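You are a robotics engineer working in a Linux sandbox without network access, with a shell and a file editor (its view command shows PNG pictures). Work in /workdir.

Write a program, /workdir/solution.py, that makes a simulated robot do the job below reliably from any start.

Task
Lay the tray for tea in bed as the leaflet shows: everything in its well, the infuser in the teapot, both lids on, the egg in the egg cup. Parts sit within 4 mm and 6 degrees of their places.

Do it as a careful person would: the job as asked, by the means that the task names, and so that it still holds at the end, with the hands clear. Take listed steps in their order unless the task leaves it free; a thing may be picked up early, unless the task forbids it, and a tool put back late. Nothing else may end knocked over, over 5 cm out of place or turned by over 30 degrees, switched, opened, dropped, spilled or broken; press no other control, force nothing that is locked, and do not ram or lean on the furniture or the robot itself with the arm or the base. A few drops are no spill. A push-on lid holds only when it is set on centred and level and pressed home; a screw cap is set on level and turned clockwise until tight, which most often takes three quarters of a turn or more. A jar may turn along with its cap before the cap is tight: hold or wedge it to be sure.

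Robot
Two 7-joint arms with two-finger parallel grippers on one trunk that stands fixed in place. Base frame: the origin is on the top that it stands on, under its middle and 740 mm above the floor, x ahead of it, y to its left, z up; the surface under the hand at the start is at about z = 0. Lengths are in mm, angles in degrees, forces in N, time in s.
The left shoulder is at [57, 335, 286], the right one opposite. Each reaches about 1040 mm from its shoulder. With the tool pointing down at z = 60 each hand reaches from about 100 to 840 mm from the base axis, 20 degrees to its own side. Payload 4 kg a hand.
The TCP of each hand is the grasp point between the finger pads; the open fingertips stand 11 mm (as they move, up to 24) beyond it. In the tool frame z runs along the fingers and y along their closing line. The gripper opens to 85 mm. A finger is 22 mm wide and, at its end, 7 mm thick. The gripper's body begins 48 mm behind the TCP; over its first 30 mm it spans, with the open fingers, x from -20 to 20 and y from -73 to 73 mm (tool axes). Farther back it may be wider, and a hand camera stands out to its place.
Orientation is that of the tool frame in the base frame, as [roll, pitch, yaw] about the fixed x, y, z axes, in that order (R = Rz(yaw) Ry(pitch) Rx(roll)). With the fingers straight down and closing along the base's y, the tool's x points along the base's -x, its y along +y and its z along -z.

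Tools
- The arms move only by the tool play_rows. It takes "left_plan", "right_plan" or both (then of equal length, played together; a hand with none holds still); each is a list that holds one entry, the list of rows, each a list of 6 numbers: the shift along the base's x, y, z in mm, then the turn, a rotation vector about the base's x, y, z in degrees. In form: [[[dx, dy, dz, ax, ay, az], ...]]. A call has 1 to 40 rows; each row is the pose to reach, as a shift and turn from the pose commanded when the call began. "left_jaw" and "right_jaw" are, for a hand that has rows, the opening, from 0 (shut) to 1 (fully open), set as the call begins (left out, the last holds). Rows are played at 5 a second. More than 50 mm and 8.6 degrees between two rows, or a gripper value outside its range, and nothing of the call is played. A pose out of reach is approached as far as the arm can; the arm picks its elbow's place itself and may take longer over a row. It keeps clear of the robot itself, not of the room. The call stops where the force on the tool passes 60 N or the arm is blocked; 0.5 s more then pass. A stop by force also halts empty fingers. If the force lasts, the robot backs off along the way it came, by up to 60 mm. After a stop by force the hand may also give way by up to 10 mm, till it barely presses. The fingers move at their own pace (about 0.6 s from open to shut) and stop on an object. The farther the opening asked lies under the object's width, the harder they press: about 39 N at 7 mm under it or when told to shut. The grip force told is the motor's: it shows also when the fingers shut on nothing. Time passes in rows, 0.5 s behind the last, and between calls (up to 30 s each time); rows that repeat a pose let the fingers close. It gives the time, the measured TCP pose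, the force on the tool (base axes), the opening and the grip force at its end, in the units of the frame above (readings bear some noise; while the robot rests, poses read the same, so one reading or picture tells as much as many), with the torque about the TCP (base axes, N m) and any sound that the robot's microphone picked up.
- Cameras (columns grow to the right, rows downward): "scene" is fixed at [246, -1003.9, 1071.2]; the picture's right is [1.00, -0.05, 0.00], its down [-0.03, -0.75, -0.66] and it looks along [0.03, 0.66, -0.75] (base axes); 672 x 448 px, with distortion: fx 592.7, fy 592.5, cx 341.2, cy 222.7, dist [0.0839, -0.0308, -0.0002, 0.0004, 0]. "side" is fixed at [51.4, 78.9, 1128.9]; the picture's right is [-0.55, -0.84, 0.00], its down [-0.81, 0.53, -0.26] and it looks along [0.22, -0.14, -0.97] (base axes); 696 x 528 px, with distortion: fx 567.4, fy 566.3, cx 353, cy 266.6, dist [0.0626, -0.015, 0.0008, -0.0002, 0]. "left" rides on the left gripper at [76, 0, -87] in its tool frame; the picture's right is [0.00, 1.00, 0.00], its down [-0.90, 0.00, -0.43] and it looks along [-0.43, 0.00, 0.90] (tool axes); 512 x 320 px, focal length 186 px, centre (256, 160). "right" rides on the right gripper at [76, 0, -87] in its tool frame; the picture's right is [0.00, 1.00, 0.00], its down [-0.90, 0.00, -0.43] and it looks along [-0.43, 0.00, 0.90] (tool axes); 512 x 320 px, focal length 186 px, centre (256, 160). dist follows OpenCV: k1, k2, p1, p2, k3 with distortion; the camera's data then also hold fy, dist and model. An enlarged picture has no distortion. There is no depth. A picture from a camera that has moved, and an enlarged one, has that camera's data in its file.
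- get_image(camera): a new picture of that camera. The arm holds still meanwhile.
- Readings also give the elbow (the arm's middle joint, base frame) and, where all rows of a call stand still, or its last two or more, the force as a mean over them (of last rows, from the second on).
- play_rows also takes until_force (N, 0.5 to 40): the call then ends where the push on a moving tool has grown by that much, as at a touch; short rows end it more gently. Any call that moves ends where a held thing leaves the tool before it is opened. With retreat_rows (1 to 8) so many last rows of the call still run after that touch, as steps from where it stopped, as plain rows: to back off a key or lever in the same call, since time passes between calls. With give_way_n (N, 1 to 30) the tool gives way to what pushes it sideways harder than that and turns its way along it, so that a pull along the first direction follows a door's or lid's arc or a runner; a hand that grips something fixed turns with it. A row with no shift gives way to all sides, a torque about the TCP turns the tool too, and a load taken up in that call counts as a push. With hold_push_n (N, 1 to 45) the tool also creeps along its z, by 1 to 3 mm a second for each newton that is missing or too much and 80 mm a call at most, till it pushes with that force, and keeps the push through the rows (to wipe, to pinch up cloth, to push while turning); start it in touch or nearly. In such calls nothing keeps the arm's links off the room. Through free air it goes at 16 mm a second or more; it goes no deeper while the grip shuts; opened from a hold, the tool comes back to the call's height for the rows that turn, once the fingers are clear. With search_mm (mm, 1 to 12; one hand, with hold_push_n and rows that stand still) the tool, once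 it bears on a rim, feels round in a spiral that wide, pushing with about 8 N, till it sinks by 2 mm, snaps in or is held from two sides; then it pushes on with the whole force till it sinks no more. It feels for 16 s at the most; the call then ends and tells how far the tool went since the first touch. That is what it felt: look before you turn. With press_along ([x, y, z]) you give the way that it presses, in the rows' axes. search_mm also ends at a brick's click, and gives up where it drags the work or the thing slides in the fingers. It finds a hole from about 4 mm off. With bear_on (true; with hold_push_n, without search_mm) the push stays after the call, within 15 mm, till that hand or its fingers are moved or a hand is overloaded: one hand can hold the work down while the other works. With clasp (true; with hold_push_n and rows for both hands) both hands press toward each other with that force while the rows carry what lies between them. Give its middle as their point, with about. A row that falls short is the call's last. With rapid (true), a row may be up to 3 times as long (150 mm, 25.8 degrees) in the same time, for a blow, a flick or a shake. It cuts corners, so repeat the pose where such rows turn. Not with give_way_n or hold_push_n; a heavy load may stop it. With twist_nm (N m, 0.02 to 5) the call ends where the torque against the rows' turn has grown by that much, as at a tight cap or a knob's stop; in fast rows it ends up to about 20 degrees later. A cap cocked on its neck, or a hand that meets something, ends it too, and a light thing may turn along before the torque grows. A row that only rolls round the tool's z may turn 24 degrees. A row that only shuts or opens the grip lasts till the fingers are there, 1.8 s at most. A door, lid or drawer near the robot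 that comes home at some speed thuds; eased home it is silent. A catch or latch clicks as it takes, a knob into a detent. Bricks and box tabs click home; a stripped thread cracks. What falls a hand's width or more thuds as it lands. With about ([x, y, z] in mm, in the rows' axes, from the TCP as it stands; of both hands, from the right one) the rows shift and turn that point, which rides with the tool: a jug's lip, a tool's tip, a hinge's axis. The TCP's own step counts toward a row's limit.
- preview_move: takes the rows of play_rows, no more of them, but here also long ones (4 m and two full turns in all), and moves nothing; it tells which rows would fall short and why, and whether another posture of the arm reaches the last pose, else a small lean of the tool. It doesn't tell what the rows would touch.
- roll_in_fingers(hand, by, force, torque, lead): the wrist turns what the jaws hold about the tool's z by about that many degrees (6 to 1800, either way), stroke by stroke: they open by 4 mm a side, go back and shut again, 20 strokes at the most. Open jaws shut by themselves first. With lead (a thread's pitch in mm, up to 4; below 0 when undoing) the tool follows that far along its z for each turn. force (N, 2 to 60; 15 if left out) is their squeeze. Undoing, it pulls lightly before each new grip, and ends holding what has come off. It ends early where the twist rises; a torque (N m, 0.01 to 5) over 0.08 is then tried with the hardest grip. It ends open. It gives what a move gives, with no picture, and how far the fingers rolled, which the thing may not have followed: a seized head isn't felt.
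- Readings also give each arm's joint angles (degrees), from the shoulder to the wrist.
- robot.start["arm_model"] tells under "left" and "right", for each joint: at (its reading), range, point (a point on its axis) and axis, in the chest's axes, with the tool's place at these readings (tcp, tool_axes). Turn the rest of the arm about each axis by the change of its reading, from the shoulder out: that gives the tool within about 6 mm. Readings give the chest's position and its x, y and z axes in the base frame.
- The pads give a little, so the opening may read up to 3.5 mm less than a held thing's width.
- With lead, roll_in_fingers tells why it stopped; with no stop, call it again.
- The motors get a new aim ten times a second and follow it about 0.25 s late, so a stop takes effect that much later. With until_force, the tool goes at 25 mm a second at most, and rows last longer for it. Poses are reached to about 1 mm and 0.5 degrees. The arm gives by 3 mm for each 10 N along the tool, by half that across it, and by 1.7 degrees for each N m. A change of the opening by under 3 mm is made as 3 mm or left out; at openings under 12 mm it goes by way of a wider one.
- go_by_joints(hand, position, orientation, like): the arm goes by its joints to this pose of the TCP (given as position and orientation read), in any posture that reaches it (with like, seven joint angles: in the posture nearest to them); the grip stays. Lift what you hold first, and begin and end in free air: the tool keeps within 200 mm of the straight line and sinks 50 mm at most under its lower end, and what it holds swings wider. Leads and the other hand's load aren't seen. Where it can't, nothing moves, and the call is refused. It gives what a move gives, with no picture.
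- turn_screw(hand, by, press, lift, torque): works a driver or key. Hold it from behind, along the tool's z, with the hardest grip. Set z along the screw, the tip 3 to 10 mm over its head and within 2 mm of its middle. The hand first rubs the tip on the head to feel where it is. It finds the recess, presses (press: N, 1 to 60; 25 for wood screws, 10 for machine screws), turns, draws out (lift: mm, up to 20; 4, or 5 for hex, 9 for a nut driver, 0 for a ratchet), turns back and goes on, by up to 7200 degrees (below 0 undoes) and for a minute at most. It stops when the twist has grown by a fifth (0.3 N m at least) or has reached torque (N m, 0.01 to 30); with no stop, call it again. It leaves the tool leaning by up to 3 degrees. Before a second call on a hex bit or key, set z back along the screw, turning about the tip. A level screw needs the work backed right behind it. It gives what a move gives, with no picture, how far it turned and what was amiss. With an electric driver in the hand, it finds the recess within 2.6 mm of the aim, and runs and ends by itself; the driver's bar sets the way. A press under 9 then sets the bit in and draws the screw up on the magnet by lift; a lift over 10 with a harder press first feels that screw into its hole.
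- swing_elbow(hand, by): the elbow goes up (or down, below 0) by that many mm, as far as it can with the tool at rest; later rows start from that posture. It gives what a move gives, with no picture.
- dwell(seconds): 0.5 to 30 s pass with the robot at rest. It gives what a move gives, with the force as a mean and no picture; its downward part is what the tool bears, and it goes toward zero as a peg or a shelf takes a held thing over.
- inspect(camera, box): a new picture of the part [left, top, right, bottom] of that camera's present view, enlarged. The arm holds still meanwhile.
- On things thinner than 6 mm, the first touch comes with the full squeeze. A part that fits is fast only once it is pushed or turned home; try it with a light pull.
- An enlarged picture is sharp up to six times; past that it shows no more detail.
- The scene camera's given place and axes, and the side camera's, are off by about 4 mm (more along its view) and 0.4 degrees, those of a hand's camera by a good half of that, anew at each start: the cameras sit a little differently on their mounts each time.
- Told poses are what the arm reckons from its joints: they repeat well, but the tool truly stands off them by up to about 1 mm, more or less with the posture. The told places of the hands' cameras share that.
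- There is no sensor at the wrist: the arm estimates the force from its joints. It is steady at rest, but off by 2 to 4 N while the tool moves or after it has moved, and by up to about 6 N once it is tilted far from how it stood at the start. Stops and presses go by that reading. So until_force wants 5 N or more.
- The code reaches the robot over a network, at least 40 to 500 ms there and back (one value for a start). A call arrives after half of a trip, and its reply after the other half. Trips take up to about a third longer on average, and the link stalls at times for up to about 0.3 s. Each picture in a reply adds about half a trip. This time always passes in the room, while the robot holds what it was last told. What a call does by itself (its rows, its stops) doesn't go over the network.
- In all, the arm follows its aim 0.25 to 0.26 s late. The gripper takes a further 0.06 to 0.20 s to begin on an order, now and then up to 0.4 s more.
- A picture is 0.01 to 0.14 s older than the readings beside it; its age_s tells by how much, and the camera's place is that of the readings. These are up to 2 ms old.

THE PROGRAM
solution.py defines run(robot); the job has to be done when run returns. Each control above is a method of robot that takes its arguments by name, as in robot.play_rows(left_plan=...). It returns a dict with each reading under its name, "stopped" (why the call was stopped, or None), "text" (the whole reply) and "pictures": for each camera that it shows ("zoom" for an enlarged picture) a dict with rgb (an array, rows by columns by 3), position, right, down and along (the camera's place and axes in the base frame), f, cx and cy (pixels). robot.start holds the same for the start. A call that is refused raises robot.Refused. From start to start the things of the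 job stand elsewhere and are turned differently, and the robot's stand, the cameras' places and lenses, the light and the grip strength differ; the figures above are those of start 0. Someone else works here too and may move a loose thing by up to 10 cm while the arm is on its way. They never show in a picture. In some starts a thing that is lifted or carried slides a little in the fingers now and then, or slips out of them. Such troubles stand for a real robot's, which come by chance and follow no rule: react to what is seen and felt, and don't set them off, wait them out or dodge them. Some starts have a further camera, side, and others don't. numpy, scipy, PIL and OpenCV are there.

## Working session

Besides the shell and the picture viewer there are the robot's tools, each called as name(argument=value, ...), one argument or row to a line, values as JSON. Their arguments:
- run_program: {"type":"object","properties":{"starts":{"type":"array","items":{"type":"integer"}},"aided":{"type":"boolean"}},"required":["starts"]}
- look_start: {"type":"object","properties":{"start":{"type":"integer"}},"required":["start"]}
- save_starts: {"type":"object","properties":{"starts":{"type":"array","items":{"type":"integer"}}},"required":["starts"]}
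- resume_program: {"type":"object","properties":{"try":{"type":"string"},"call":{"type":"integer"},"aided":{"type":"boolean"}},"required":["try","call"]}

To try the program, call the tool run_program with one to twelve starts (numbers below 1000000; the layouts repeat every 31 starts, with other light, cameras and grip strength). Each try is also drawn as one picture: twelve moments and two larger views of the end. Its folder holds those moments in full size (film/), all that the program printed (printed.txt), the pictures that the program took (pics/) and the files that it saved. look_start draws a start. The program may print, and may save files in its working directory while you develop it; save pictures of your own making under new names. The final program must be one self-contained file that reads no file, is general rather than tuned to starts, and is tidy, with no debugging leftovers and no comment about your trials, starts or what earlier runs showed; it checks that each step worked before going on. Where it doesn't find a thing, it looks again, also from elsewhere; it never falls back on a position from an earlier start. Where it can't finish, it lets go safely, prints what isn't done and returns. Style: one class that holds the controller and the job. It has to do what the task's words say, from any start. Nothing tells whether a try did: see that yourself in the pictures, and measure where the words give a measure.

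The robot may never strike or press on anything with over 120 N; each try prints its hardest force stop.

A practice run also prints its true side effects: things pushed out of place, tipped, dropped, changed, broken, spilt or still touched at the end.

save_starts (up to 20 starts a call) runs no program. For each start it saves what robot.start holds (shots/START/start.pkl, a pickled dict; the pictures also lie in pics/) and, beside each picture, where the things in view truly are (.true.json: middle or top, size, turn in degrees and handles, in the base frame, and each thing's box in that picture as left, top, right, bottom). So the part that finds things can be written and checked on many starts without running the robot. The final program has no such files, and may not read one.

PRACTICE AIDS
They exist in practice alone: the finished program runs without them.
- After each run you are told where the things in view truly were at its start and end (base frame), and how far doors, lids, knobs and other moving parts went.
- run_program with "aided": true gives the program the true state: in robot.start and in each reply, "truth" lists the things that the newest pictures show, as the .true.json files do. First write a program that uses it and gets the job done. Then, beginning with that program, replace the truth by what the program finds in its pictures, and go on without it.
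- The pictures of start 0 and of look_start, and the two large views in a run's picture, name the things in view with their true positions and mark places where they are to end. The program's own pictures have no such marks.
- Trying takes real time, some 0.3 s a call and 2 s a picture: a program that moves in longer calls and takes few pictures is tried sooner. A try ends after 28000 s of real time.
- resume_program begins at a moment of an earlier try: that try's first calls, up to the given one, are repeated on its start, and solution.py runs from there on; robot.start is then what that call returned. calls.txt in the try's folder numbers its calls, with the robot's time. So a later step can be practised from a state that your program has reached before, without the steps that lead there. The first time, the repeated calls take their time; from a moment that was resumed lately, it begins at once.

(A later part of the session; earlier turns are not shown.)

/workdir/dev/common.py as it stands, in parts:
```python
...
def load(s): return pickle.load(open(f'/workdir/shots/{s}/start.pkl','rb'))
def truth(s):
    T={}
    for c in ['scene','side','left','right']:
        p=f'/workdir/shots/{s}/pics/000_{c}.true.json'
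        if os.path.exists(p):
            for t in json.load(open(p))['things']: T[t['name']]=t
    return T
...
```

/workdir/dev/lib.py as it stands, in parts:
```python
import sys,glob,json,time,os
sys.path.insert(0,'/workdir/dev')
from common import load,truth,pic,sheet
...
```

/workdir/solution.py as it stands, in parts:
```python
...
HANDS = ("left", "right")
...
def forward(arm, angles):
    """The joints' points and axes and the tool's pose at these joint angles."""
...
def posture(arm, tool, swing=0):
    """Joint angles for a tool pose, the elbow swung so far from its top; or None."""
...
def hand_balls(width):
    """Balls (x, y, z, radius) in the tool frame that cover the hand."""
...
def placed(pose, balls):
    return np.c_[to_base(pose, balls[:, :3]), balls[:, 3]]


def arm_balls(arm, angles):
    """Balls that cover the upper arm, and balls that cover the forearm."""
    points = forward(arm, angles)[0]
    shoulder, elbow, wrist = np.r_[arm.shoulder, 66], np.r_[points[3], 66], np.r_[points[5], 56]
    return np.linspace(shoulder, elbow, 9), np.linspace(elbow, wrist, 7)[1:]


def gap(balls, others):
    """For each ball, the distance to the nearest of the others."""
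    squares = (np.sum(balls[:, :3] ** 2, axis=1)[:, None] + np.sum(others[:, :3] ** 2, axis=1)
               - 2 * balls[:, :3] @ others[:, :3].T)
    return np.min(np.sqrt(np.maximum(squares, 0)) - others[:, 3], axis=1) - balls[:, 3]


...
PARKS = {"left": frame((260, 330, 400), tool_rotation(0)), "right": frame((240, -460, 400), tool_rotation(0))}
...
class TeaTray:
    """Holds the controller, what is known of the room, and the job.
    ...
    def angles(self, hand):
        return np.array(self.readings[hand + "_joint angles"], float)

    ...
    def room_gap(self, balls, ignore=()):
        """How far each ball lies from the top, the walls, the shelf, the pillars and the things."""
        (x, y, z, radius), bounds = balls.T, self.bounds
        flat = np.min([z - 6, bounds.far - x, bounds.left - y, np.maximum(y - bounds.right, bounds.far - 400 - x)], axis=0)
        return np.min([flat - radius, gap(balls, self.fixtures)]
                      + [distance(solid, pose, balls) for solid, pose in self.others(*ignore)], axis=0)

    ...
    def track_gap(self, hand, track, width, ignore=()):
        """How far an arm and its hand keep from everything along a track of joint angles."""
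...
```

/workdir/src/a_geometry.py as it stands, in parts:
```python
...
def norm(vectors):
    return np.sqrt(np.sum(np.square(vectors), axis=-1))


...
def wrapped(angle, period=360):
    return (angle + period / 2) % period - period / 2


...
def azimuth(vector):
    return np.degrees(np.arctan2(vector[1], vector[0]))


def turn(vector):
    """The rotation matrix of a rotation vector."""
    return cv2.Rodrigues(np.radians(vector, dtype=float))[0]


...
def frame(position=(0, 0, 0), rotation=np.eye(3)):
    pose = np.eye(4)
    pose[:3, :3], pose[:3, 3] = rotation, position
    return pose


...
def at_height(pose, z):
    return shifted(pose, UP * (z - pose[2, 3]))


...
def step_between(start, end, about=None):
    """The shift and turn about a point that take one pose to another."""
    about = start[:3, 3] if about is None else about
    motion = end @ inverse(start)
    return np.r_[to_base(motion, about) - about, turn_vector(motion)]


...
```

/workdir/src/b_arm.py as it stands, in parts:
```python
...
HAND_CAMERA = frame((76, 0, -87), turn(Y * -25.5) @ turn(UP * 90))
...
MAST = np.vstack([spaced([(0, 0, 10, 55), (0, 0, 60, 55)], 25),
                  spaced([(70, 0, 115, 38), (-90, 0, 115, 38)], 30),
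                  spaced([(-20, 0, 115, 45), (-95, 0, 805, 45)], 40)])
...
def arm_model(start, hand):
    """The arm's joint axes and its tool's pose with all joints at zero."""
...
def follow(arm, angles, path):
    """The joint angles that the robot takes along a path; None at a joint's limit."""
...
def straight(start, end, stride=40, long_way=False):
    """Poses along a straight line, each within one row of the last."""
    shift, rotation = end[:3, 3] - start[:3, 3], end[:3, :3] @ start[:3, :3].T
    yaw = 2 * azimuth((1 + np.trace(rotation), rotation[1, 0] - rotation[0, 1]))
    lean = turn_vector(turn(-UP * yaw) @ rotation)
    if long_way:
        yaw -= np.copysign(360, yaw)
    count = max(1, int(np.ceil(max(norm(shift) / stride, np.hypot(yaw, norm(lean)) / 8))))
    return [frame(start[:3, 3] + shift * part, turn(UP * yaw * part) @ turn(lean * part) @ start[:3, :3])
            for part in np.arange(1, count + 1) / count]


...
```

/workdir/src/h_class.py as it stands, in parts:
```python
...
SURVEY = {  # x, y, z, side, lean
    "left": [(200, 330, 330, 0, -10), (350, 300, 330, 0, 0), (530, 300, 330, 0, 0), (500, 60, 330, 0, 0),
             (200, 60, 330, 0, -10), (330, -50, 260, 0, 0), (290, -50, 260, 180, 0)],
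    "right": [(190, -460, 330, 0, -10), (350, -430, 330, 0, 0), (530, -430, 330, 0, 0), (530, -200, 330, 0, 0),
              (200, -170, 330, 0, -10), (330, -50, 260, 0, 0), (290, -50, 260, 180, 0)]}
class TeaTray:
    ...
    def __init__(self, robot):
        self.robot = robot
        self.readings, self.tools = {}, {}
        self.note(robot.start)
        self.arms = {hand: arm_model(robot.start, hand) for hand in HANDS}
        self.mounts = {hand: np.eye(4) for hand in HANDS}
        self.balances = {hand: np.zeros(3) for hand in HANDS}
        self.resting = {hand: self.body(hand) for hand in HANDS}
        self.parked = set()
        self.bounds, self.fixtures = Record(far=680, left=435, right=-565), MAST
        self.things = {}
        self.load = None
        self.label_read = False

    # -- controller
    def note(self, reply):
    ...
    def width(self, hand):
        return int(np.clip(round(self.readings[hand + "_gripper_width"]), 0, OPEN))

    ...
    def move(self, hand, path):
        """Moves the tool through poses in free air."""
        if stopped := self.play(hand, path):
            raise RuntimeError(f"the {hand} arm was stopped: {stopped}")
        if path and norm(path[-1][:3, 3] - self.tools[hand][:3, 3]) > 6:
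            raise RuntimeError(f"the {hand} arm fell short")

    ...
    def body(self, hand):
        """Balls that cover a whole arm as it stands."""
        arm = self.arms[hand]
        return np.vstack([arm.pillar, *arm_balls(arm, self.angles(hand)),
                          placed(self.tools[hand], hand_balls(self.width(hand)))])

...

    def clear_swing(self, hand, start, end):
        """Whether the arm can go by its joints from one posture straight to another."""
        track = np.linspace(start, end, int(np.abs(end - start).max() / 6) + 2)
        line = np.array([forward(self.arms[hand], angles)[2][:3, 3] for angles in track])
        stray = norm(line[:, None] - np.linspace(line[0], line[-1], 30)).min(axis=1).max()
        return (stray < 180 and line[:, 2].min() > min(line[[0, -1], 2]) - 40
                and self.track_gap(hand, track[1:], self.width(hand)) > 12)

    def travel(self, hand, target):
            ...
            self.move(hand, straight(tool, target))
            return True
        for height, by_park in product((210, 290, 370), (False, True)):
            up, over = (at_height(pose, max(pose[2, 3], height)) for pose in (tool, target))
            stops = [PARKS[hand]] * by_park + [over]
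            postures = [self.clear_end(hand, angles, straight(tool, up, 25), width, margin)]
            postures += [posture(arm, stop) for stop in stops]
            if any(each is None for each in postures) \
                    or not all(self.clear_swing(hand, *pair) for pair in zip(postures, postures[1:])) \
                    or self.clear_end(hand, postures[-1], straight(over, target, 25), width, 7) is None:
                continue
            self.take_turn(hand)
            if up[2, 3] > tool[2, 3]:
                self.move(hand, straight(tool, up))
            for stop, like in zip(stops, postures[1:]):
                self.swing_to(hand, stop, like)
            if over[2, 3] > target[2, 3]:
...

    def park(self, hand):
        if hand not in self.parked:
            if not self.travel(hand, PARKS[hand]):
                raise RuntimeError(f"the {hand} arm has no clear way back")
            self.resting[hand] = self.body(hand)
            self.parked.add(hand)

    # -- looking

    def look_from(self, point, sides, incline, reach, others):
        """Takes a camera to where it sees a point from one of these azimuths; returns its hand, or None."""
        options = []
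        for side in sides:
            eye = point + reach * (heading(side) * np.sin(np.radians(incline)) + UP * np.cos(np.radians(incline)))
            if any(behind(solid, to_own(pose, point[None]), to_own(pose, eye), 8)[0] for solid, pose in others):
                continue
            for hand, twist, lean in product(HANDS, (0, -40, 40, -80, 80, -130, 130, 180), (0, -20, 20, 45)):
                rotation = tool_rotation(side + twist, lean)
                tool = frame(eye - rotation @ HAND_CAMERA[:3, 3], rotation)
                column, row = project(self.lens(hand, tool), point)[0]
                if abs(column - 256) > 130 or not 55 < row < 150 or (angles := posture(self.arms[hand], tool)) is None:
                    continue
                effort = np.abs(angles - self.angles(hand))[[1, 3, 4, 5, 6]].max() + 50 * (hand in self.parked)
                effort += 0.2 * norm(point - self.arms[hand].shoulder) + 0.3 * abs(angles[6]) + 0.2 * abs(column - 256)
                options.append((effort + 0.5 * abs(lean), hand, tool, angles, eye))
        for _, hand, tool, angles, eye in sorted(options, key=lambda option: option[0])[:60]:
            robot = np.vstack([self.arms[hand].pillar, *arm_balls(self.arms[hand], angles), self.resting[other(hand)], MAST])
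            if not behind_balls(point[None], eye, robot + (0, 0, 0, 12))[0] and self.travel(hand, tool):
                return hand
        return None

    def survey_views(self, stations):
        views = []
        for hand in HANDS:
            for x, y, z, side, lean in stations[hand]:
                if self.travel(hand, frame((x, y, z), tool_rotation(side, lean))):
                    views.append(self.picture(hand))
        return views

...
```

run_program(
  starts=[3,24],
  aided=true,
)

```text
start 3: the program crashed; ended at 0 s after 0 calls; force stops 0; side effects: none; picture: runs/011_start3/film.png
truly, at the start (base frame, mm): bamboo bed tray middle [313.0, -15.0, 18.0], turned -90.0 degrees; small green teapot middle [388.0, -278.0, 54.0], turned 13.0 degrees; yellow cup middle [390.0, 300.0, 42.0], turned 180.0 degrees; white milk jug middle [382.0, -514.0, 34.0], turned 13.0 degrees; white sugar pot middle [212.0, -316.0, 33.0], turned 20.0 degrees; blue egg cup middle [552.0, 301.0, 23.0], turned -118.0 degrees; red sand timer middle [294.0, 317.0, 47.0], turned 147.0 degrees; steel infuser middle [134.0, -82.0, 28.0], turned -76.0 degrees; green teapot lid middle [235.0, -438.0, 24.0], turned 6.0 degrees; white sugar lid middle [207.0, 262.0, 24.0], turned 169.0 degrees; boiled egg middle [289.0, 406.0, 27.0], turned 94.0 degrees; succulent middle [670.0, 515.0, 53.0], turned -160.0 degrees; tea tray leaflet middle [614.0, -23.0, 133.0], turned -87.0 degrees; white egg board middle [318.0, 290.0, 10.0], turned -90.0 degrees; white china board middle [347.0, -322.0, 4.0], turned 13.0 degrees
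truly, at the end (base frame, mm): bamboo bed tray middle [313.0, -15.0, 18.0], turned -90.0 degrees; small green teapot middle [388.0, -278.0, 54.0], turned 13.0 degrees; yellow cup middle [390.0, 300.0, 42.0], turned 180.0 degrees; white milk jug middle [382.0, -514.0, 34.0], turned 13.0 degrees; white sugar pot middle [212.0, -316.0, 33.0], turned 20.0 degrees; blue egg cup middle [552.0, 301.0, 23.0], turned -118.0 degrees; red sand timer middle [294.0, 317.0, 47.0], turned 147.0 degrees; steel infuser middle [134.0, -82.0, 28.0], turned -76.0 degrees; green teapot lid middle [235.0, -438.0, 24.0], turned 6.0 degrees; white sugar lid middle [207.0, 262.0, 24.0], turned 169.0 degrees; boiled egg middle [289.0, 406.0, 27.0], turned 94.0 degrees; succulent middle [670.0, 515.0, 53.0], turned -160.0 degrees; tea tray leaflet middle [614.0, -23.0, 133.0], turned -87.0 degrees; white egg board middle [318.0, 290.0, 10.0], turned -90.0 degrees; white china board middle [347.0, -322.0, 4.0], turned 13.0 degrees
Traceback (most recent call last):
  File "solution.py", line 1109, in run
    job=TeaTray(robot); shots=[]; old=job.picture
  File "solution.py", line 857, in __init__
    self.note(robot.start)
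    ~~~~~~~~~^^^^^^^^^^^^^
  File "solution.py", line 876, in note
    if self.load:
       ^^^^^^^^^
AttributeError: 'TeaTray' object has no attribute 'load'

start 24: the program crashed; ended at 0 s after 0 calls; force stops 0; side effects: none; picture: runs/011_start24/film.png
truly, at the start (base frame, mm): bamboo bed tray middle [316.0, -63.0, 18.0], turned -91.0 degrees; small green teapot middle [396.0, -341.0, 54.0], turned 14.0 degrees; yellow cup middle [390.0, 250.0, 42.0], turned 180.0 degrees; white milk jug middle [586.0, -312.0, 34.0], turned 26.0 degrees; white sugar pot middle [357.0, -448.0, 33.0], turned 14.0 degrees; blue egg cup middle [318.0, 180.0, 31.0], turned 180.0 degrees; red sand timer middle [288.0, 245.0, 47.0], turned 180.0 degrees; steel infuser middle [473.0, -530.0, 28.0], turned 27.0 degrees; green teapot lid middle [242.0, -499.0, 24.0], turned 26.0 degrees; white sugar lid middle [238.0, 185.0, 24.0], turned 180.0 degrees; boiled egg middle [263.0, 337.0, 35.0], turned -29.0 degrees; white china board middle [357.0, -386.0, 4.0], turned 14.0 degrees; tea tray leaflet middle [583.0, -24.0, 133.0], turned -94.0 degrees; white egg board middle [318.0, 240.0, 10.0], turned -90.0 degrees
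truly, at the end (base frame, mm): bamboo bed tray middle [316.0, -63.0, 18.0], turned -91.0 degrees; small green teapot middle [396.0, -341.0, 54.0], turned 14.0 degrees; yellow cup middle [390.0, 250.0, 42.0], turned 180.0 degrees; white milk jug middle [586.0, -312.0, 34.0], turned 26.0 degrees; white sugar pot middle [357.0, -448.0, 33.0], turned 14.0 degrees; blue egg cup middle [318.0, 180.0, 31.0], turned 180.0 degrees; red sand timer middle [288.0, 245.0, 47.0], turned 180.0 degrees; steel infuser middle [473.0, -530.0, 28.0], turned 27.0 degrees; green teapot lid middle [242.0, -499.0, 24.0], turned 26.0 degrees; white sugar lid middle [238.0, 185.0, 24.0], turned 180.0 degrees; boiled egg middle [263.0, 337.0, 35.0], turned -29.0 degrees; white china board middle [357.0, -386.0, 4.0], turned 14.0 degrees; tea tray leaflet middle [583.0, -24.0, 133.0], turned -94.0 degrees; white egg board middle [318.0, 240.0, 10.0], turned -90.0 degrees
Traceback (most recent call last):
  File "solution.py", line 1109, in run
    job=TeaTray(robot); shots=[]; old=job.picture
  File "solution.py", line 857, in __init__
    self.note(robot.start)
    ~~~~~~~~~^^^^^^^^^^^^^
  File "solution.py", line 876, in note
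    if self.load:
       ^^^^^^^^^
AttributeError: 'TeaTray' object has no attribute 'load'
```

```bash
cd /workdir && python - <<'E'
import re
s=open('src/h_class.py').read()
s=s.replace("""        self.readings, self.tools = {}, {}
        self.note(robot.start)
""","""        self.readings, self.tools, self.things = {}, {}, {}
        self.load = None
        self.note(robot.start)
""").replace("""        self.things = {}
        self.load = None
        self.label_read = False
""","""        self.label_read = False
""")
open('src/h_class.py','w').write(s)
E
cat src/[a-h]_*.py dev/x6.py > solution.py; python -c "import solution"
```

```text
(no output)
```

run_program(
  starts=[3],
  aided=true,
)

```text
start 3: the program crashed; ended at 2 s after 2 calls; force stops 0; side effects: none; picture: runs/012_start3/film.png
truly, at the start (base frame, mm): bamboo bed tray middle [313.0, -15.0, 18.0], turned -90.0 degrees; small green teapot middle [388.0, -278.0, 54.0], turned 13.0 degrees; yellow cup middle [390.0, 300.0, 42.0], turned 180.0 degrees; white milk jug middle [382.0, -514.0, 34.0], turned 13.0 degrees; white sugar pot middle [212.0, -316.0, 33.0], turned 20.0 degrees; blue egg cup middle [552.0, 301.0, 23.0], turned -118.0 degrees; red sand timer middle [294.0, 317.0, 47.0], turned 147.0 degrees; steel infuser middle [134.0, -82.0, 28.0], turned -76.0 degrees; green teapot lid middle [235.0, -438.0, 24.0], turned 6.0 degrees; white sugar lid middle [207.0, 262.0, 24.0], turned 169.0 degrees; boiled egg middle [289.0, 406.0, 27.0], turned 94.0 degrees; succulent middle [670.0, 515.0, 53.0], turned -160.0 degrees; tea tray leaflet middle [614.0, -23.0, 133.0], turned -87.0 degrees; white egg board middle [318.0, 290.0, 10.0], turned -90.0 degrees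; white china board middle [347.0, -322.0, 4.0], turned 13.0 degrees
truly, at the end (base frame, mm): bamboo bed tray middle [313.0, -15.0, 18.0], turned -90.0 degrees; small green teapot middle [388.0, -278.0, 54.0], turned 13.0 degrees; yellow cup middle [390.0, 300.0, 42.0], turned 180.0 degrees; white milk jug middle [382.0, -514.0, 34.0], turned 13.0 degrees; white sugar pot middle [212.0, -316.0, 33.0], turned 20.0 degrees; blue egg cup middle [552.0, 301.0, 23.0], turned -118.0 degrees; red sand timer middle [294.0, 317.0, 47.0], turned 147.0 degrees; steel infuser middle [134.0, -82.0, 28.0], turned -76.0 degrees; green teapot lid middle [235.0, -438.0, 24.0], turned 6.0 degrees; white sugar lid middle [207.0, 262.0, 24.0], turned 169.0 degrees; boiled egg middle [289.0, 406.0, 27.0], turned 94.0 degrees; tea tray leaflet middle [614.0, -23.0, 133.0], turned -87.0 degrees; succulent middle [670.0, 515.0, 53.0], turned -160.0 degrees; white china board middle [347.0, -322.0, 4.0], turned 13.0 degrees; white egg board middle [318.0, 290.0, 10.0], turned -90.0 degrees
Traceback (most recent call last):
  File "solution.py", line 1112, in run
    job.survey(); print(job.readings['time'],job.bounds,{n:p[:3,3] for n,p in job.things.items()})
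    ~~~~~~~~~~^^
  File "solution.py", line 1083, in survey
    self.park(hand)
    ~~~~~~~~~^^^^^^
  File "solution.py", line 1040, in park
    raise RuntimeError(f"the {hand} arm has no clear way back")
RuntimeError: the left arm has no clear way back
```

```bash
cd /workdir && ls shots | tr '\n' ' '; cat dev/common.py | head -30; cat > /tmp/a.py <<'E'
import sys,pickle; sys.path.insert(0,'/workdir')
from solution import *
np.set_printoptions(precision=1,suppress=True,linewidth=170)
st=pickle.load(open('shots/3/start.pkl','rb'))
print(st.keys())
class R: start=st
j=TeaTray(R)
for h in HANDS:
    arm=j.arms[h]; w=posture(arm,PARKS[h]); print(h,w,j.angles(h),j.tools[h][:3,3],arm.limits)
    if w is not None:
        upper,fore=arm_balls(arm,w); hb=placed(forward(arm,w)[2],hand_balls(85))
        print(j.track_gap(h,[w],85), gap(hb,np.vstack([arm.pillar,upper])).min(), j.room_gap(hb).min(), j.room_gap(upper[2:]), j.room_gap(fore), upper[-1])
    print(j.track_gap(h,[j.angles(h)],85))
E
python /tmp/a.py
```

```text
0 1 10 11 12 13 14 15 16 17 18 19 2 20 21 22 23 24 25 26 27 28 29 3 30 31 32 33 34 35 36 37 38 39 4 5 6 7 8 9 import json,pickle,numpy as np,os
def load(s): return pickle.load(open(f'/workdir/shots/{s}/start.pkl','rb'))
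def truth(s):
    T={}
    for c in ['scene','side','left','right']:
        p=f'/workdir/shots/{s}/pics/000_{c}.true.json'
        if os.path.exists(p):
            for t in json.load(open(p))['things']: T[t['name']]=t
    return T
import cv2
def proj(p,X):
    X=np.asarray(X,float)-np.asarray(p['position']); z=X@np.asarray(p['along']); u=X@np.asarray(p['right'])/z; v=X@np.asarray(p['down'])/z
    if 'dist' in p:
        k1,k2,p1,p2,k3=p['dist']; r=u*u+v*v; k=1+k1*r+k2*r*r+k3*r**3
        u,v=u*k+2*p1*u*v+p2*(r+2*u*u), v*k+p1*(r+2*v*v)+2*p2*u*v
        bad=(r>3)|(z<=0)
    else: bad=z<=0
    out=np.stack([p['f']*u+p['cx'],p.get('fy',p['f'])*v+p['cy']],-1)
    out[bad]=-1e4
    return out
def ortho(p,x0,x1,y0,y1,z=0,res=1.5,grid=100):
    xs=np.arange(x1,x0,-res); ys=np.arange(y1,y0,-res)
    X=np.stack([*np.meshgrid(xs,ys,indexing='ij'),np.full((len(xs),len(ys)),z)],-1)
    uv=(proj(p,X)-0.5).astype(np.float32)
    im=cv2.remap(np.ascontiguousarray(p['rgb'][:,:,::-1]),uv[...,0],uv[...,1],cv2.INTER_LINEAR)
    if grid:
        for x in range(int(np.ceil(x0/grid))*grid,int(x1),grid):
            r=int((x1-x)/res); im[r:r+1,::3]=(0,255,255); cv2.putText(im,str(x),(0,r),0,.4,(0,255,255))
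        for y in range(int(np.ceil(y0/grid))*grid,int(y1),grid):
            c=int((y1-y)/res); im[::3,c:c+1]=(0,255,255); cv2.putText(im,str(y),(c,10),0,.4,(0,255,255))
dict_keys(['stopped', 'text', 'time', 'left_position', 'left_orientation', 'left_contact_force', 'left_ft_torque', 'left_gripper_width', 'left_grasp_force', 'left_joint angles', 'left_elbow', 'right_position', 'right_orientation', 'right_contact_force', 'right_ft_torque', 'right_gripper_width', 'right_grasp_force', 'right_joint angles', 'right_elbow', 'chest position', 'chest axes', 'pictures', 'arm_model'])
left [ -0.  -15.7   0.  102.3   0.   93.4   0. ] [  22.4   24.5   40.    89.4  -16.3   72.  -159.9] [510.1 364.5 259. ] [[-175. -126. -175.    2. -175. -117. -175.]
 [ 175.  126.  175.  145.  175.  117.  175.]]
28.461172828344715 117.37900524895807 28.461172828344715 [37.8 37.1 36.4 35.7 35.1 34.4 33.7] [36.5 39.2 42.  44.7 47.4 50.2] [-53.8 335.3 690.9  66. ]
-7.787369898271395
right [-35.8 -12.7   0.  100.3  -0.   92.4  35.8] [ -2.9  19.9 -41.4  84.2  13.2  80.7 141.1] [ 436.7 -143.6  324.2] [[-175. -126. -175.    2. -175. -117. -175.]
 [ 175.  126.  175.  145.  175.  117.  175.]]
28.05595423179544 137.49572150711833 28.05595423179544 [181.3 187.5 193.7 198.2 191.3 183.9 176.9] [190.5 162.4 134.3 106.1  78.   49.9] [ -17.7 -280.4  696.4   66. ]
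154.89480424095166
```

```bash
cd /workdir && python - <<'E'
s=open('src/h_class.py').read()
s=s.replace("def clear_swing(self, hand, start, end):","def clear_swing(self, hand, start, end, margin):")
s=s.replace("self.track_gap(hand, track[1:], self.width(hand)) > 12)","self.track_gap(hand, track, self.width(hand)) > margin)")
s=s.replace("self.clear_swing(hand, *pair) for","self.clear_swing(hand, *pair, margin) for")
open('src/h_class.py','w').write(s)
E
cat > dev/mock.py <<'E'
"kinematic mock robot + truth based perception for planner tests"
import sys,pickle,json,time; sys.path.insert(0,'/workdir/dev')
from lib import *
for _f in sorted(glob.glob('/workdir/src/[h-z]_*.py')): exec(compile(open(_f).read(),_f,'exec'))
class Mock:
    class Refused(Exception): pass
    def __init__(s,k):
        s.start=load(k); s.start['pictures']={h:s.start['pictures'][h] for h in HANDS}; s.arms={h:arm_model(s.start,h) for h in HANDS}
        s.q={h:np.array(s.start[h+'_joint angles'],float) for h in HANDS}; s.w={h:85. for h in HANDS}; s.t=0; s.calls=0; s.pics=0; s.hold=None
    def tool(s,h): return forward(s.arms[h],s.q[h])[2]
    def reply(s,stopped=None):
        s.calls+=1; r=dict(time=s.t,stopped=stopped,text='')
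        for h in HANDS:
            T=s.tool(h); r.update({h+'_position':T[:3,3].tolist(),h+'_orientation':Rotation.from_matrix(T[:3,:3]).as_euler('xyz',degrees=True).tolist(),h+'_joint angles':s.q[h].tolist(),h+'_gripper_width':s.w[h],h+'_contact_force':[0,0,0],h+'_grasp_force':0})
        return r
    def play_rows(s,**k):
        for h in HANDS:
            if h+'_plan' in k:
                rows=np.array(k[h+'_plan'][0]); assert 1<=len(rows)<=40
                T=s.tool(h); P=[frame(T[:3,3]+r[:3],turn(r[3:])@T[:3,:3]) for r in rows]
                for a,b in zip([T]+P,P):
                    d=step_between(a,b); assert norm(d[:3])<=50 and norm(d[3:])<=8.6,d
                if h+'_jaw' in k: assert 0<=k[h+'_jaw']<=1; s.w[h]=k[h+'_jaw']*85
                tr=follow(s.arms[h],s.q[h],P); assert tr,'limit'
                s.q[h]=tr[-1]; s.t+=.2*len(rows)+.8
        return s.reply()
    def go_by_joints(s,hand,position,orientation,like):
        s.t+=1.3+np.abs(np.array(like)-s.q[hand]).max()/19; s.q[hand]=np.array(like); return s.reply()
    def inspect(s,camera,box):
        C=s.tool(camera)@HAND_CAMERA; s.t+=.5; s.pics+=1
        return dict(pictures=dict(zoom=dict(rgb=np.zeros((4,4,3)),position=C[:3,3],right=C[:3,0],down=C[:3,1],along=C[:3,2],f=186,cx=2,cy=2)))
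E
cat > /tmp/a.py <<'E'
exec(open('/workdir/dev/mock.py').read())
for k in range(31):
    m=Mock(k); j=TeaTray(m); t=time.time()
    try:
        for hand in HANDS:
            j.move(hand, straight(j.tools[hand], at_height(j.tools[hand], 340))); j.resting[hand]=j.body(hand)
        for hand in HANDS: j.park(hand)
        v=j.survey_views(SURVEY); print(k,len(v),'%.0f %.1f'%(m.t,time.time()-t))
    except RuntimeError as e: print(k,e,[(j.angles(h),j.tools[h][:3,3],j.track_gap(h,[j.angles(h)],85)) for h in HANDS])
E
python /tmp/a.py
```

```text
0 14 74 0.3
1 14 75 0.3
2 14 77 0.3
3 the left arm has no clear way back [(array([  22.46,   21.62,   41.15,   77.97,  -14.1 ,   85.49, -162.26]), array([510.49, 364.85, 339.94]), np.float64(-7.788099414941387)), (array([ -2.82,  19.51, -41.53,  81.86,  12.9 ,  83.3 , 141.46]), array([ 437.24, -143.55,  340.  ]), np.float64(155.21629367792121))]
4 14 79 0.3
5 14 74 0.3
6 14 78 0.3
7 the right arm has no clear way back [(array([ -0.03, -15.7 ,  -0.  , 102.31,   0.  ,  93.39,   0.03]), array([260.08, 328.63, 400.05]), np.float64(28.443853751112314)), (array([  19.44,   12.15,   51.74,   90.86,   -9.57,   81.73, -146.95]), array([ 414.53, -470.49,  340.  ]), np.float64(16.591524494200925))]
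8 the right arm has no clear way back [(array([  0.  , -15.68,   0.  , 102.28,   0.  ,  93.4 ,   0.  ]), array([259.98, 328.65, 400.06]), np.float64(28.424225515369116)), (array([  -4.91,   17.97,   36.11,   81.67,  -10.48,   83.85, -139.12]), array([ 432.36, -547.04,  340.  ]), np.float64(-60.00471091078681))]
9 14 77 0.3
10 14 76 0.3Traceback (most recent call last):
  File "/tmp/a.py", line 8, in <module>
    v=j.survey_views(SURVEY); print(k,len(v),'%.0f %.1f'%(m.t,time.time()-t))
  File "/workdir/src/h_class.py", line 238, in survey_views
    if self.travel(hand, frame((x, y, z), tool_rotation(side, lean))):
       ~~~~~~~~~~~^^^^^^^^^^^^^^^^^^^^^^^^^^^^^^^^^^^^^^^^^^^^^^^^^^^
  File "/workdir/src/h_class.py", line 176, in travel
    self.move(hand, straight(tool, target))
    ~~~~~~~~~^^^^^^^^^^^^^^^^^^^^^^^^^^^^^^
  File "/workdir/src/h_class.py", line 65, in move
    if stopped := self.play(hand, path):
                  ~~~~~~~~~^^^^^^^^^^^^
  File "/workdir/src/h_class.py", line 58, in play
    if stopped := self.note(self.robot.play_rows(**plan, **options)):
                            ~~~~~~~~~~~~~~~~~~~~^^^^^^^^^^^^^^^^^^^
  File "<string>", line 22, in play_rows
AssertionError: [-2.3  -0.05 -0.    0.    0.   10.59]
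```

```bash
cd /workdir && python - <<'E'
s=open('src/b_arm.py').read()
s=s.replace("    yaw = 2 * azimuth((1 + np.trace(rotation), rotation[1, 0] - rotation[0, 1]))\n","    yaw = wrapped(2 * azimuth(Rotation.from_matrix(rotation).as_quat()[[3, 2]]))\n")
open('src/b_arm.py','w').write(s)
s=open('src/h_class.py').read()
s=s.replace("""        self.bounds, self.fixtures = Record(far=680, left=435, right=-565), MAST
""","""        _, y, _, radius = np.vstack(list(self.resting.values())).T
        self.bounds = Record(far=680, left=max(435, max(y + radius) + 10), right=min(-565, min(y - radius) - 10))
        self.fixtures = MAST
""")
s=s.replace("""        for hand in HANDS:
            self.move(hand, straight(self.tools[hand], at_height(self.tools[hand], 340)))
            self.resting[hand] = self.body(hand)
        for hand in HANDS:
            self.park(hand)
        views""","""        self.clear_arms()
        views""")
s=s.replace("""    # -- looking
""","""    def clear_arms(self):
        \"\"\"Raises both hands, draws them away from the walls and parks them.\"\"\"
        for hand, y in zip(HANDS, (250, -330)):
            raised = at_height(self.tools[hand], 340)
            inward = frame((400, y, 340), raised[:3, :3])
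            self.move(hand, straight(self.tools[hand], raised) + straight(raised, inward))
            self.resting[hand] = self.body(hand)
        for hand in HANDS:
            self.park(hand)

    # -- looking
""")
open('src/h_class.py','w').write(s)
E
cat > /tmp/a.py <<'E'
exec(open('/workdir/dev/mock.py').read())
for k in range(40):
    m=Mock(k); j=TeaTray(m); t=time.time(); s=[j.tools[h][:3,3].round() for h in HANDS]
    try:
        j.clear_arms()
        v=j.survey_views(SURVEY); print(k,len(v),'%.0f %.1f'%(m.t,time.time()-t),*s,round(j.bounds.left),round(j.bounds.right))
    except RuntimeError as e: print(k,e,[(j.angles(h),j.tools[h][:3,3],j.track_gap(h,[j.angles(h)],85)) for h in HANDS])
E
python /tmp/a.py
```

```text
Traceback (most recent call last):
  File "/tmp/a.py", line 5, in <module>
    j.clear_arms()
    ~~~~~~~~~~~~^^
  File "/workdir/src/h_class.py", line 217, in clear_arms
    self.move(hand, straight(self.tools[hand], raised) + straight(raised, inward))
    ~~~~~~~~~^^^^^^^^^^^^^^^^^^^^^^^^^^^^^^^^^^^^^^^^^^^^^^^^^^^^^^^^^^^^^^^^^^^^^
  File "/workdir/src/h_class.py", line 67, in move
    if stopped := self.play(hand, path):
                  ~~~~~~~~~^^^^^^^^^^^^
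  File "/workdir/src/h_class.py", line 60, in play
    if stopped := self.note(self.robot.play_rows(**plan, **options)):
                            ~~~~~~~~~~~~~~~~~~~~^^^^^^^^^^^^^^^^^^^
  File "<string>", line 24, in play_rows
AssertionError: limit
```

```bash
cd /workdir && cat > /tmp/a.py <<'E'
exec(open('/workdir/dev/mock.py').read())
for k in range(40):
    m=Mock(k); j=TeaTray(m); T=truth(k)
    print(k,*[(j.tools[h][:3,3].round().astype(int).tolist(),round(azimuth(j.tools[h][:,0])),round(j.angles(h)[6]),round(m.start[h+'_elbow'][1])) for h in HANDS],round(j.bounds.left),round(j.bounds.right),np.round(T['bamboo bed tray']['centre'][:2]))
E
python /tmp/a.py
```

```text
0 ([534, 294, 241], 180, 142, 488) ([439, -136, 305], 180, 141, -332) 565 -565 [313. -15.]
1 ([407, 213, 337], 180, 131, 454) ([485, -246, 280], 180, 140, -451) 530 -565 [313. -15.]
2 ([470, 274, 249], -180, 140, 475) ([445, -115, 283], -180, 139, -317) 551 -565 [313. -15.]
3 ([510, 364, 259], 180, -160, 268) ([437, -144, 324], 180, 141, -344) 452 -565 [313. -15.]
4 ([424, 177, 349], 180, 149, 344) ([483, -250, 245], 180, 140, -446) 435 -565 [346. -11.]
5 ([434, 152, 292], -180, 143, 342) ([451, -303, 297], -180, 136, -525) 435 -601 [331. -58.]
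6 ([457, 296, 272], 180, 140, 498) ([434, -151, 317], 180, 142, -345) 574 -565 [313. -15.]
7 ([456, 59, 250], 180, 137, 269) ([414, -471, 335], -180, -147, -306) 435 -565 [ 313. -115.]
8 ([541, -54, 283], 180, 140, 152) ([432, -547, 338], -180, -139, -348) 435 -635 [ 287. -161.]
9 ([404, 219, 315], -180, 140, 421) ([438, -140, 319], 180, 141, -339) 497 -565 [313. -15.]
10 ([456, 296, 338], 180, 154, 440) ([450, -91, 258], -180, 137, -300) 515 -565 [313.  35.]
11 ([505, 201, 251], -180, 141, 398) ([429, -164, 294], -180, 142, -357) 475 -565 [313. -65.]
12 ([448, 103, 272], -180, 139, 306) ([373, -270, 321], 180, 129, -517) 435 -593 [ 313. -115.]
13 ([452, 83, 268], 180, 137, 292) ([445, -311, 282], -180, 134, -539) 435 -615 [ 313. -115.]
14 ([424, 179, 327], 180, 151, 334) ([441, -131, 312], 180, 140, -333) 435 -565 [335. -13.]
15 ([408, 209, 276], 180, 133, 436) ([443, -124, 306], 180, 140, -327) 512 -565 [313. -15.]
16 ([412, 204, 287], 180, 154, 339) ([362, -102, 348], 180, 139, -310) 435 -565 [313. -15.]
17 ([506, 423, 301], 180, -149, 271) ([458, -44, 270], 180, 140, -245) 511 -565 [313.  35.]
18 ([471, 272, 259], -180, 141, 469) ([432, -158, 268], 180, 142, -346) 545 -565 [313. -15.]
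19 ([431, 160, 264], 180, 145, 336) ([428, -168, 325], 180, 143, -358) 435 -565 [313. -15.]
20 ([492, 232, 243], -180, 150, 385) ([429, -166, 296], 180, 142, -359) 461 -565 [334. -12.]
21 ([452, 303, 258], 180, 140, 507) ([452, -90, 255], 180, 136, -300) 583 -565 [313. -15.]
22 ([465, 358, 344], 180, -153, 221) ([446, -110, 316], 180, 139, -318) 446 -565 [326.  38.]
23 ([466, 280, 241], 180, 136, 495) ([447, -110, 241], -180, 138, -309) 571 -565 [313. -15.]
24 ([365, 93, 339], 180, 139, 302) ([452, -301, 256], 180, 132, -538) 435 -614 [316. -63.]
25 ([446, 311, 254], -180, 142, 503) ([458, -49, 264], -180, 139, -252) 579 -565 [313.  35.]
26 ([447, 105, 302], 180, 139, 313) ([471, -272, 261], 180, 150, -427) 435 -565 [313. -65.]
27 ([407, 215, 349], 180, 126, 472) ([447, -109, 250], -180, 138, -310) 548 -565 [313. -15.]
28 ([467, 278, 341], -180, 150, 438) ([432, -158, 292], -180, 142, -349) 514 -565 [349.  41.]
29 ([413, 202, 297], 180, 152, 349) ([525, -238, 274], -180, 146, -414) 435 -565 [313. -15.]
30 ([412, 203, 278], 180, 152, 347) ([500, -213, 251], 180, 142, -402) 435 -565 [313. -15.]
31 ([482, 251, 321], 180, 148, 419) ([428, -168, 315], -180, 144, -356) 495 -565 [313. -15.]
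32 ([416, 195, 296], 180, 152, 345) ([490, -236, 264], 180, 142, -430) 435 -565 [313. -15.]
33 ([491, 234, 256], -180, 155, 365) ([438, -138, 293], 180, 141, -334) 441 -565 [313. -15.]
34 ([534, 376, 302], 180, -154, 243) ([447, -110, 270], 180, 139, -311) 464 -565 [313. -15.]
35 ([421, 186, 338], -180, 152, 338) ([499, -216, 274], 180, 142, -409) 435 -565 [346. -11.]
36 ([435, 148, 318], -180, 143, 338) ([470, -274, 274], 180, 133, -504) 435 -580 [331. -58.]
37 ([411, 206, 291], -180, 150, 361) ([450, -97, 319], 180, 142, -294) 437 -565 [313. -15.]
38 ([542, -24, 304], 180, 140, 183) ([416, -350, 307], 180, 137, -568) 435 -644 [ 313. -115.]
39 ([376, -29, 326], 180, 136, 194) ([472, -550, 333], 180, -137, -340) 435 -638 [ 287. -161.]
```

```bash
cd /workdir && python - <<'E'
s=open('src/h_class.py').read()
s=s.replace("""            inward = frame((400, y, 340), raised[:3, :3])
""","""            untwist = -0.3 * self.angles(hand)[6] * forward(self.arms[hand], self.angles(hand))[1][6]
            inward = frame((400, y, 340), turn(untwist) @ raised[:3, :3])
""").replace('zip(HANDS, (250, -330))','zip(HANDS, (220, -300))')
open('src/h_class.py','w').write(s)
E
cat > /tmp/a.py <<'E'
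exec(open('/workdir/dev/mock.py').read())
for k in range(40):
    m=Mock(k); j=TeaTray(m); t=time.time(); s=[j.tools[h][:3,3].round() for h in HANDS]
    try:
        mv=j.move; G=[]
        def move(h,path):
            tr=follow(j.arms[h],j.angles(h),path); G.append(round(j.track_gap(h,tr,85))); mv(h,path)
        j.move=move
        j.clear_arms(); j.move=mv
        v=j.survey_views(SURVEY); print(k,len(v),'%.0f %.1f'%(m.t,time.time()-t),G,end=' | ')
    except RuntimeError as e: print(k,e,[(j.angles(h),j.tools[h][:3,3],j.track_gap(h,[j.angles(h)],85)) for h in HANDS])
E
python /tmp/a.py
```

```text
0 14 76 0.4 [16, 151, 27] | 1 14 77 0.3 [10, 52] | 2 14 76 0.4 [14, 155, 27] | 3 14 78 0.3 [10, 144, 27] | 4 14 78 0.3 [24, 56] | 5 14 78 0.3 [24, 15] | 6 14 76 0.3 [16, 146, 27] | 7 14 80 0.4 [39, 17, 27] | Traceback (most recent call last):
  File "/tmp/a.py", line 9, in <module>
    j.clear_arms(); j.move=mv
    ~~~~~~~~~~~~^^
  File "/workdir/src/h_class.py", line 218, in clear_arms
    self.move(hand, straight(self.tools[hand], raised) + straight(raised, inward))
    ~~~~~~~~~^^^^^^^^^^^^^^^^^^^^^^^^^^^^^^^^^^^^^^^^^^^^^^^^^^^^^^^^^^^^^^^^^^^^^
  File "/tmp/a.py", line 7, in move
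    tr=follow(j.arms[h],j.angles(h),path); G.append(round(j.track_gap(h,tr,85))); mv(h,path)
                                                          ~~~~~~~~~~~^^^^^^^^^
  File "/workdir/src/h_class.py", line 140, in track_gap
    for angles in track:
                  ^^^^^
TypeError: 'NoneType' object is not iterable
```

```bash
cd /workdir && python - <<'E'
s=open('src/h_class.py').read()
a=s.index("        for hand, y in zip(HANDS, (220, -300))"); b=s.index("            self.resting[hand] = self.body(hand)\n        for hand in HANDS:\n            self.park")
s=s[:a]+"""        for hand in HANDS:
            arm, angles, tool = self.arms[hand], self.angles(hand), self.tools[hand]
            raised, untwist = at_height(tool, 340), turn(-0.3 * angles[6] * forward(arm, angles)[1][6])
            inward = frame((tool[0, 3], np.clip(tool[1, 3], -430, 230), 340), untwist @ tool[:3, :3])
            path = straight(tool, raised) + straight(raised, inward)
            while path and not follow(arm, angles, path):
                path.pop()
            self.move(hand, path)
"""+s[b:]
open('src/h_class.py','w').write(s)
E
python /tmp/a.py; cat src/[a-h]_*.py dev/x6.py > solution.py
```

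```text
0 14 75 0.4 [16, 167, 27] | 1 14 76 0.4 [10, 52] | 2 14 75 0.4 [14, 166, 27] | 3 14 78 0.4 [10, 155, 27] | 4 14 75 0.4 [24, 56, 27] | 5 14 76 0.4 [27, 15, 27] | 6 14 76 0.4 [16, 154, 27] | 7 the right arm has no clear way back [(array([  7.74, -15.95,   5.3 , 102.47,   1.46,  93.42,  -2.56]), array([260., 330., 400.]), np.float64(18.285970859429028)), (array([  20.29,    8.92,   43.1 ,   92.8 ,   -6.12,   80.79, -112.53]), array([ 414.53, -430.  ,  340.  ]), np.float64(47.22887159036975))]
8 14 81 0.4 [70, 10] | 9 14 76 0.4 [13, 160, 27] | 10 14 75 0.4 [10, 146, 27] | 11 14 77 0.4 [12, 142, 27] | 12 14 78 0.4 [44, 40, 27] | 13 14 75 0.4 [48, 16, 24] | 14 14 73 0.4 [35, 135, 27, 27] | 15 14 75 0.4 [13, 164, 27] | 16 14 73 0.4 [30, 137, 27, 27] | 17 14 78 0.3 [10, 133] | 18 14 76 0.3 [14, 153, 27] | 19 14 75 0.4 [32, 142, 27, 27] | 20 14 77 0.4 [12, 141, 27] | 21 14 75 0.3 [14, 146, 27] | 22 14 76 0.4 [10, 165, 27] | 23 14 75 0.4 [15, 164, 27] | 24 14 75 0.4 [46, 15, 13] | 25 14 77 0.4 [15, 105] | 26 14 74 0.4 [43, 77, 27, 27] | 27 14 74 0.3 [9, 158, 27] | 28 14 76 0.3 [10, 151, 27] | 29 14 76 0.3 [20, 86, 27] | 30 14 75 0.4 [22, 99, 27, 27] | 31 14 76 0.3 [12, 143, 27] | 32 14 75 0.3 [25, 73, 27, 27] | 33 14 74 0.3 [11, 164, 32, 27] | 34 14 76 0.4 [10, 164, 27] | 35 14 74 0.4 [31, 93, 27, 27] | 36 14 75 0.4 [32, 16, 27] | 37 14 75 0.3 [11, 130, 27] | 38 14 80 0.3 [69, 31] | 39 14 80 0.3 [73, 11] | 
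```

run_program(
  starts=[3],
  aided=true,
)

```text
start 3: the program ran to its end; ended at 207 s after 107 calls; force stops 0; side effects: none; picture: runs/013_start3/film.png
truly, at the start (base frame, mm): bamboo bed tray middle [313.0, -15.0, 18.0], turned -90.0 degrees; small green teapot middle [388.0, -278.0, 54.0], turned 13.0 degrees; yellow cup middle [390.0, 300.0, 42.0], turned 180.0 degrees; white milk jug middle [382.0, -514.0, 34.0], turned 13.0 degrees; white sugar pot middle [212.0, -316.0, 33.0], turned 20.0 degrees; blue egg cup middle [552.0, 301.0, 23.0], turned -118.0 degrees; red sand timer middle [294.0, 317.0, 47.0], turned 147.0 degrees; steel infuser middle [134.0, -82.0, 28.0], turned -76.0 degrees; green teapot lid middle [235.0, -438.0, 24.0], turned 6.0 degrees; white sugar lid middle [207.0, 262.0, 24.0], turned 169.0 degrees; boiled egg middle [289.0, 406.0, 27.0], turned 94.0 degrees; succulent middle [670.0, 515.0, 53.0], turned -160.0 degrees; tea tray leaflet middle [614.0, -23.0, 133.0], turned -87.0 degrees; white egg board middle [318.0, 290.0, 10.0], turned -90.0 degrees; white china board middle [347.0, -322.0, 4.0], turned 13.0 degrees
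truly, at the end (base frame, mm): bamboo bed tray middle [313.0, -15.0, 18.0], turned -90.0 degrees; small green teapot middle [388.0, -278.0, 54.0], turned 13.0 degrees; yellow cup middle [390.0, 300.0, 42.0], turned 180.0 degrees; white milk jug middle [382.0, -514.0, 34.0], turned 13.0 degrees; white sugar pot middle [212.0, -316.0, 33.0], turned 20.0 degrees; blue egg cup middle [552.0, 301.0, 23.0], turned -118.0 degrees; red sand timer middle [294.0, 317.0, 47.0], turned 147.0 degrees; steel infuser middle [134.0, -82.0, 28.0], turned -76.0 degrees; green teapot lid middle [235.0, -438.0, 24.0], turned 6.0 degrees; white sugar lid middle [207.0, 262.0, 24.0], turned 169.0 degrees; boiled egg middle [289.0, 406.0, 27.0], turned 94.0 degrees; white egg board middle [318.0, 290.0, 10.0], turned -90.0 degrees; white china board middle [347.0, -322.0, 4.0], turned 13.0 degrees
```

```bash
cd /workdir
cut -c1-200 runs/013_start3/log.txt | head -80; ls runs/013_start3/pics | wc -l
```

```text
71.3 namespace(far=np.float64(736.0), left=np.float64(584.0), right=np.float64(-616.0)) {'tray': array([313.1, -14.8,  -0.1]), 'leaflet': array([614.1, -22.4,   0.6]), 'milk jug': array([ 383.5, -522.
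teapot 0 None 330 71.3 0.0 
teapot 60 right 200 94.2 19.0 [ 38.4  -0.3   9.8 126.7  24.4  46.4 103.2]
teapot 120 None 330 94.2 0.0 
teapot 180 None 330 94.2 0.0 
teapot 240 right 200 98.4 4.0 [ -8.2  23.9  -0.5 100.    0.2  56.   69.9]
teapot 300 right 200 100.0 1.4 [20.5 33.1 -1.3 88.3 19.6 69.7 52. ]
infuser 0 None 330 100.0 0.0 
infuser 60 right 200 102.8 2.8 [ 56.8  22.5 -17.4 117.9  17.6  60.4  14.6]
infuser 120 None 330 102.8 0.0 
infuser 180 None 330 102.8 0.0 
infuser 240 left 200 114.5 11.8 [83.4 39.5 -2.4 85.5  8.3 74.5 15.9]
infuser 300 left 200 116.0 1.3 [72.9 43.6  3.2 82.5  2.8 73.  13.4]
teapot lid 0 None 330 116.0 0.0 
teapot lid 60 right 200 124.3 8.2 [-20.2  10.9 -12.2 136.2   8.7  52.8   6.6]
teapot lid 120 None 330 124.3 0.0 
teapot lid 180 None 330 124.3 0.0 
teapot lid 240 right 200 127.0 2.5 [-49.2  13.5   8.5 135.   -6.1  51.5  -2.8]
teapot lid 300 right 200 135.5 8.3 [-35.2  25.3   1.8 122.2  12.8  50.3  22.5]
sugar pot 0 None 330 135.5 0.0 
sugar pot 60 right 200 137.8 2.2 [  0.6   9.  -23.  136.9  13.8  54.4  10.9]
sugar pot 120 None 330 137.8 0.0 
sugar pot 180 None 330 137.8 0.0 
sugar pot 240 right 200 150.0 11.7 [ -27.1   10.1   -1.   141.3    0.4   28.8 -159.2]
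sugar pot 300 right 200 158.1 7.9 [-27.7  13.2   7.6 142.5 -39.4  34.9 -44.8]
milk jug 0 None 330 158.1 0.0 
milk jug 60 right 200 161.4 2.9 [-18.1  17.8  -2.7 125.5   1.1  36.9  -7.9]
milk jug 120 None 330 161.4 0.0 
milk jug 180 None 330 161.4 0.0 
milk jug 240 None 330 161.4 0.2 
milk jug 300 None 330 161.4 0.0 
sugar lid 0 None 330 161.4 0.0 
sugar lid 60 left 200 166.4 4.5 [ -4.1   6.9  -3.9 141.3 -17.9  47.6 -31.1]
sugar lid 120 None 330 166.4 0.0 
sugar lid 180 None 330 166.4 0.0 
sugar lid 240 left 200 170.1 3.0 [ 26.8  11.1 -32.3 141.7  10.4  49.4  -2.7]
sugar lid 300 left 200 175.0 4.3 [ 45.8  19.6  -2.  134.4  -5.1  45.7  -8.3]
timer 0 None 330 175.0 0.0 
timer 60 left 200 177.8 2.8 [  5.8   9.5  27.6 132.  -12.3  59.3  -9.6]
timer 120 None 330 177.8 0.0 
timer 180 None 330 177.8 0.0 
timer 240 left 200 180.7 2.8 [ 29.7  13.9   8.  127.5   1.2  58.5   8.1]
timer 300 left 200 182.4 1.3 [ 25.8  23.8  12.3 118.7 -11.2  58.   -5.8]
egg cup 0 None 330 182.4 0.0 
egg cup 60 left 200 188.0 6.0 [-3.8 35.8  0.3 95.  -0.3 49.2 -0.6]
egg cup 120 None 330 188.0 0.0 
egg cup 180 None 330 188.0 0.0 
egg cup 240 left 200 190.4 2.0 [  8.8  29.6  -7.8 110.5   6.2  40.2   4.6]
egg cup 300 None 330 190.4 0.0 
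egg 0 None 330 190.4 0.0 
egg 60 left 200 193.5 3.1 [-17.1  18.4  11.7 122.6 -11.   59.2  -9.4]
egg 120 None 330 193.5 0.0 
egg 180 None 330 193.5 0.0 
egg 240 left 200 197.1 3.4 [ -0.3   6.9 -10.3 142.7  25.   45.4  35. ]
egg 300 left 200 198.9 2.1 [  5.5  18.5  -8.9 133.7  13.   47.5   9.4]
cup 0 None 330 198.9 0.0 
cup 60 left 200 200.5 1.7 [  6.8   9.8 -11.8 136.    3.8  34.1   3.6]
cup 120 None 330 200.5 0.0 
cup 180 None 330 200.5 0.0 
cup 240 left 200 203.4 2.8 [ -5.9  26.8   4.7 107.  -14.8  64.1 -26.2]
cup 300 left 200 204.9 1.5 [-15.6  20.1   9.8 126.2 -20.8  51.5 -23.8]
egg ring 0 None 330 204.9 0.0 
egg ring 60 left 200 206.4 1.2 [-14.7  12.7   7.5 135.7 -12.5  50.6 -13.6]
92
```

```bash
cd /workdir && sed -i 's/(0, -20, 20, 45)):/(0, -15, -30, -45, 20, 40, 60)):/' src/h_class.py && cat > /tmp/b.py <<'E'
exec(open('/workdir/dev/mock.py').read())
m=Mock(7); j=TeaTray(m)
try: j.clear_arms()
except RuntimeError as e: print(e)
h='right'; arm=j.arms[h]; w=posture(arm,PARKS[h])
for q in np.linspace(j.angles(h),w,12): print(forward(arm,q)[2][:3,3], round(j.track_gap(h,[q],85)))
E
python /tmp/b.py
```

```text
the right arm has no clear way back
[ 414.53 -430.    340.  ] 47
[ 399.45 -437.78  344.77] 32
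[ 384.04 -444.56  350.19] 17
[ 368.33 -450.35  356.06] 5
[ 352.37 -455.12  362.21] -1
[ 336.24 -458.85  368.46] -2
[ 320.   -461.52  374.64] 1
[ 303.75 -463.11  380.61] 3
[ 287.6  -463.63  386.23] 9
[ 271.65 -463.08  391.4 ] 19
[ 256.04 -461.49  396.02] 24
[ 240.87 -458.91  400.02] 28
```

```bash
cd /workdir && sed -i 's/np.clip(tool\[1, 3\], -430, 230)/np.clip(tool[1, 3], -380, 230)/' src/h_class.py && python /tmp/a.py | tr '|' '\n' | grep -v " 14 "; cat src/[a-h]_*.py dev/x6.py > solution.py
```

```text
 
```

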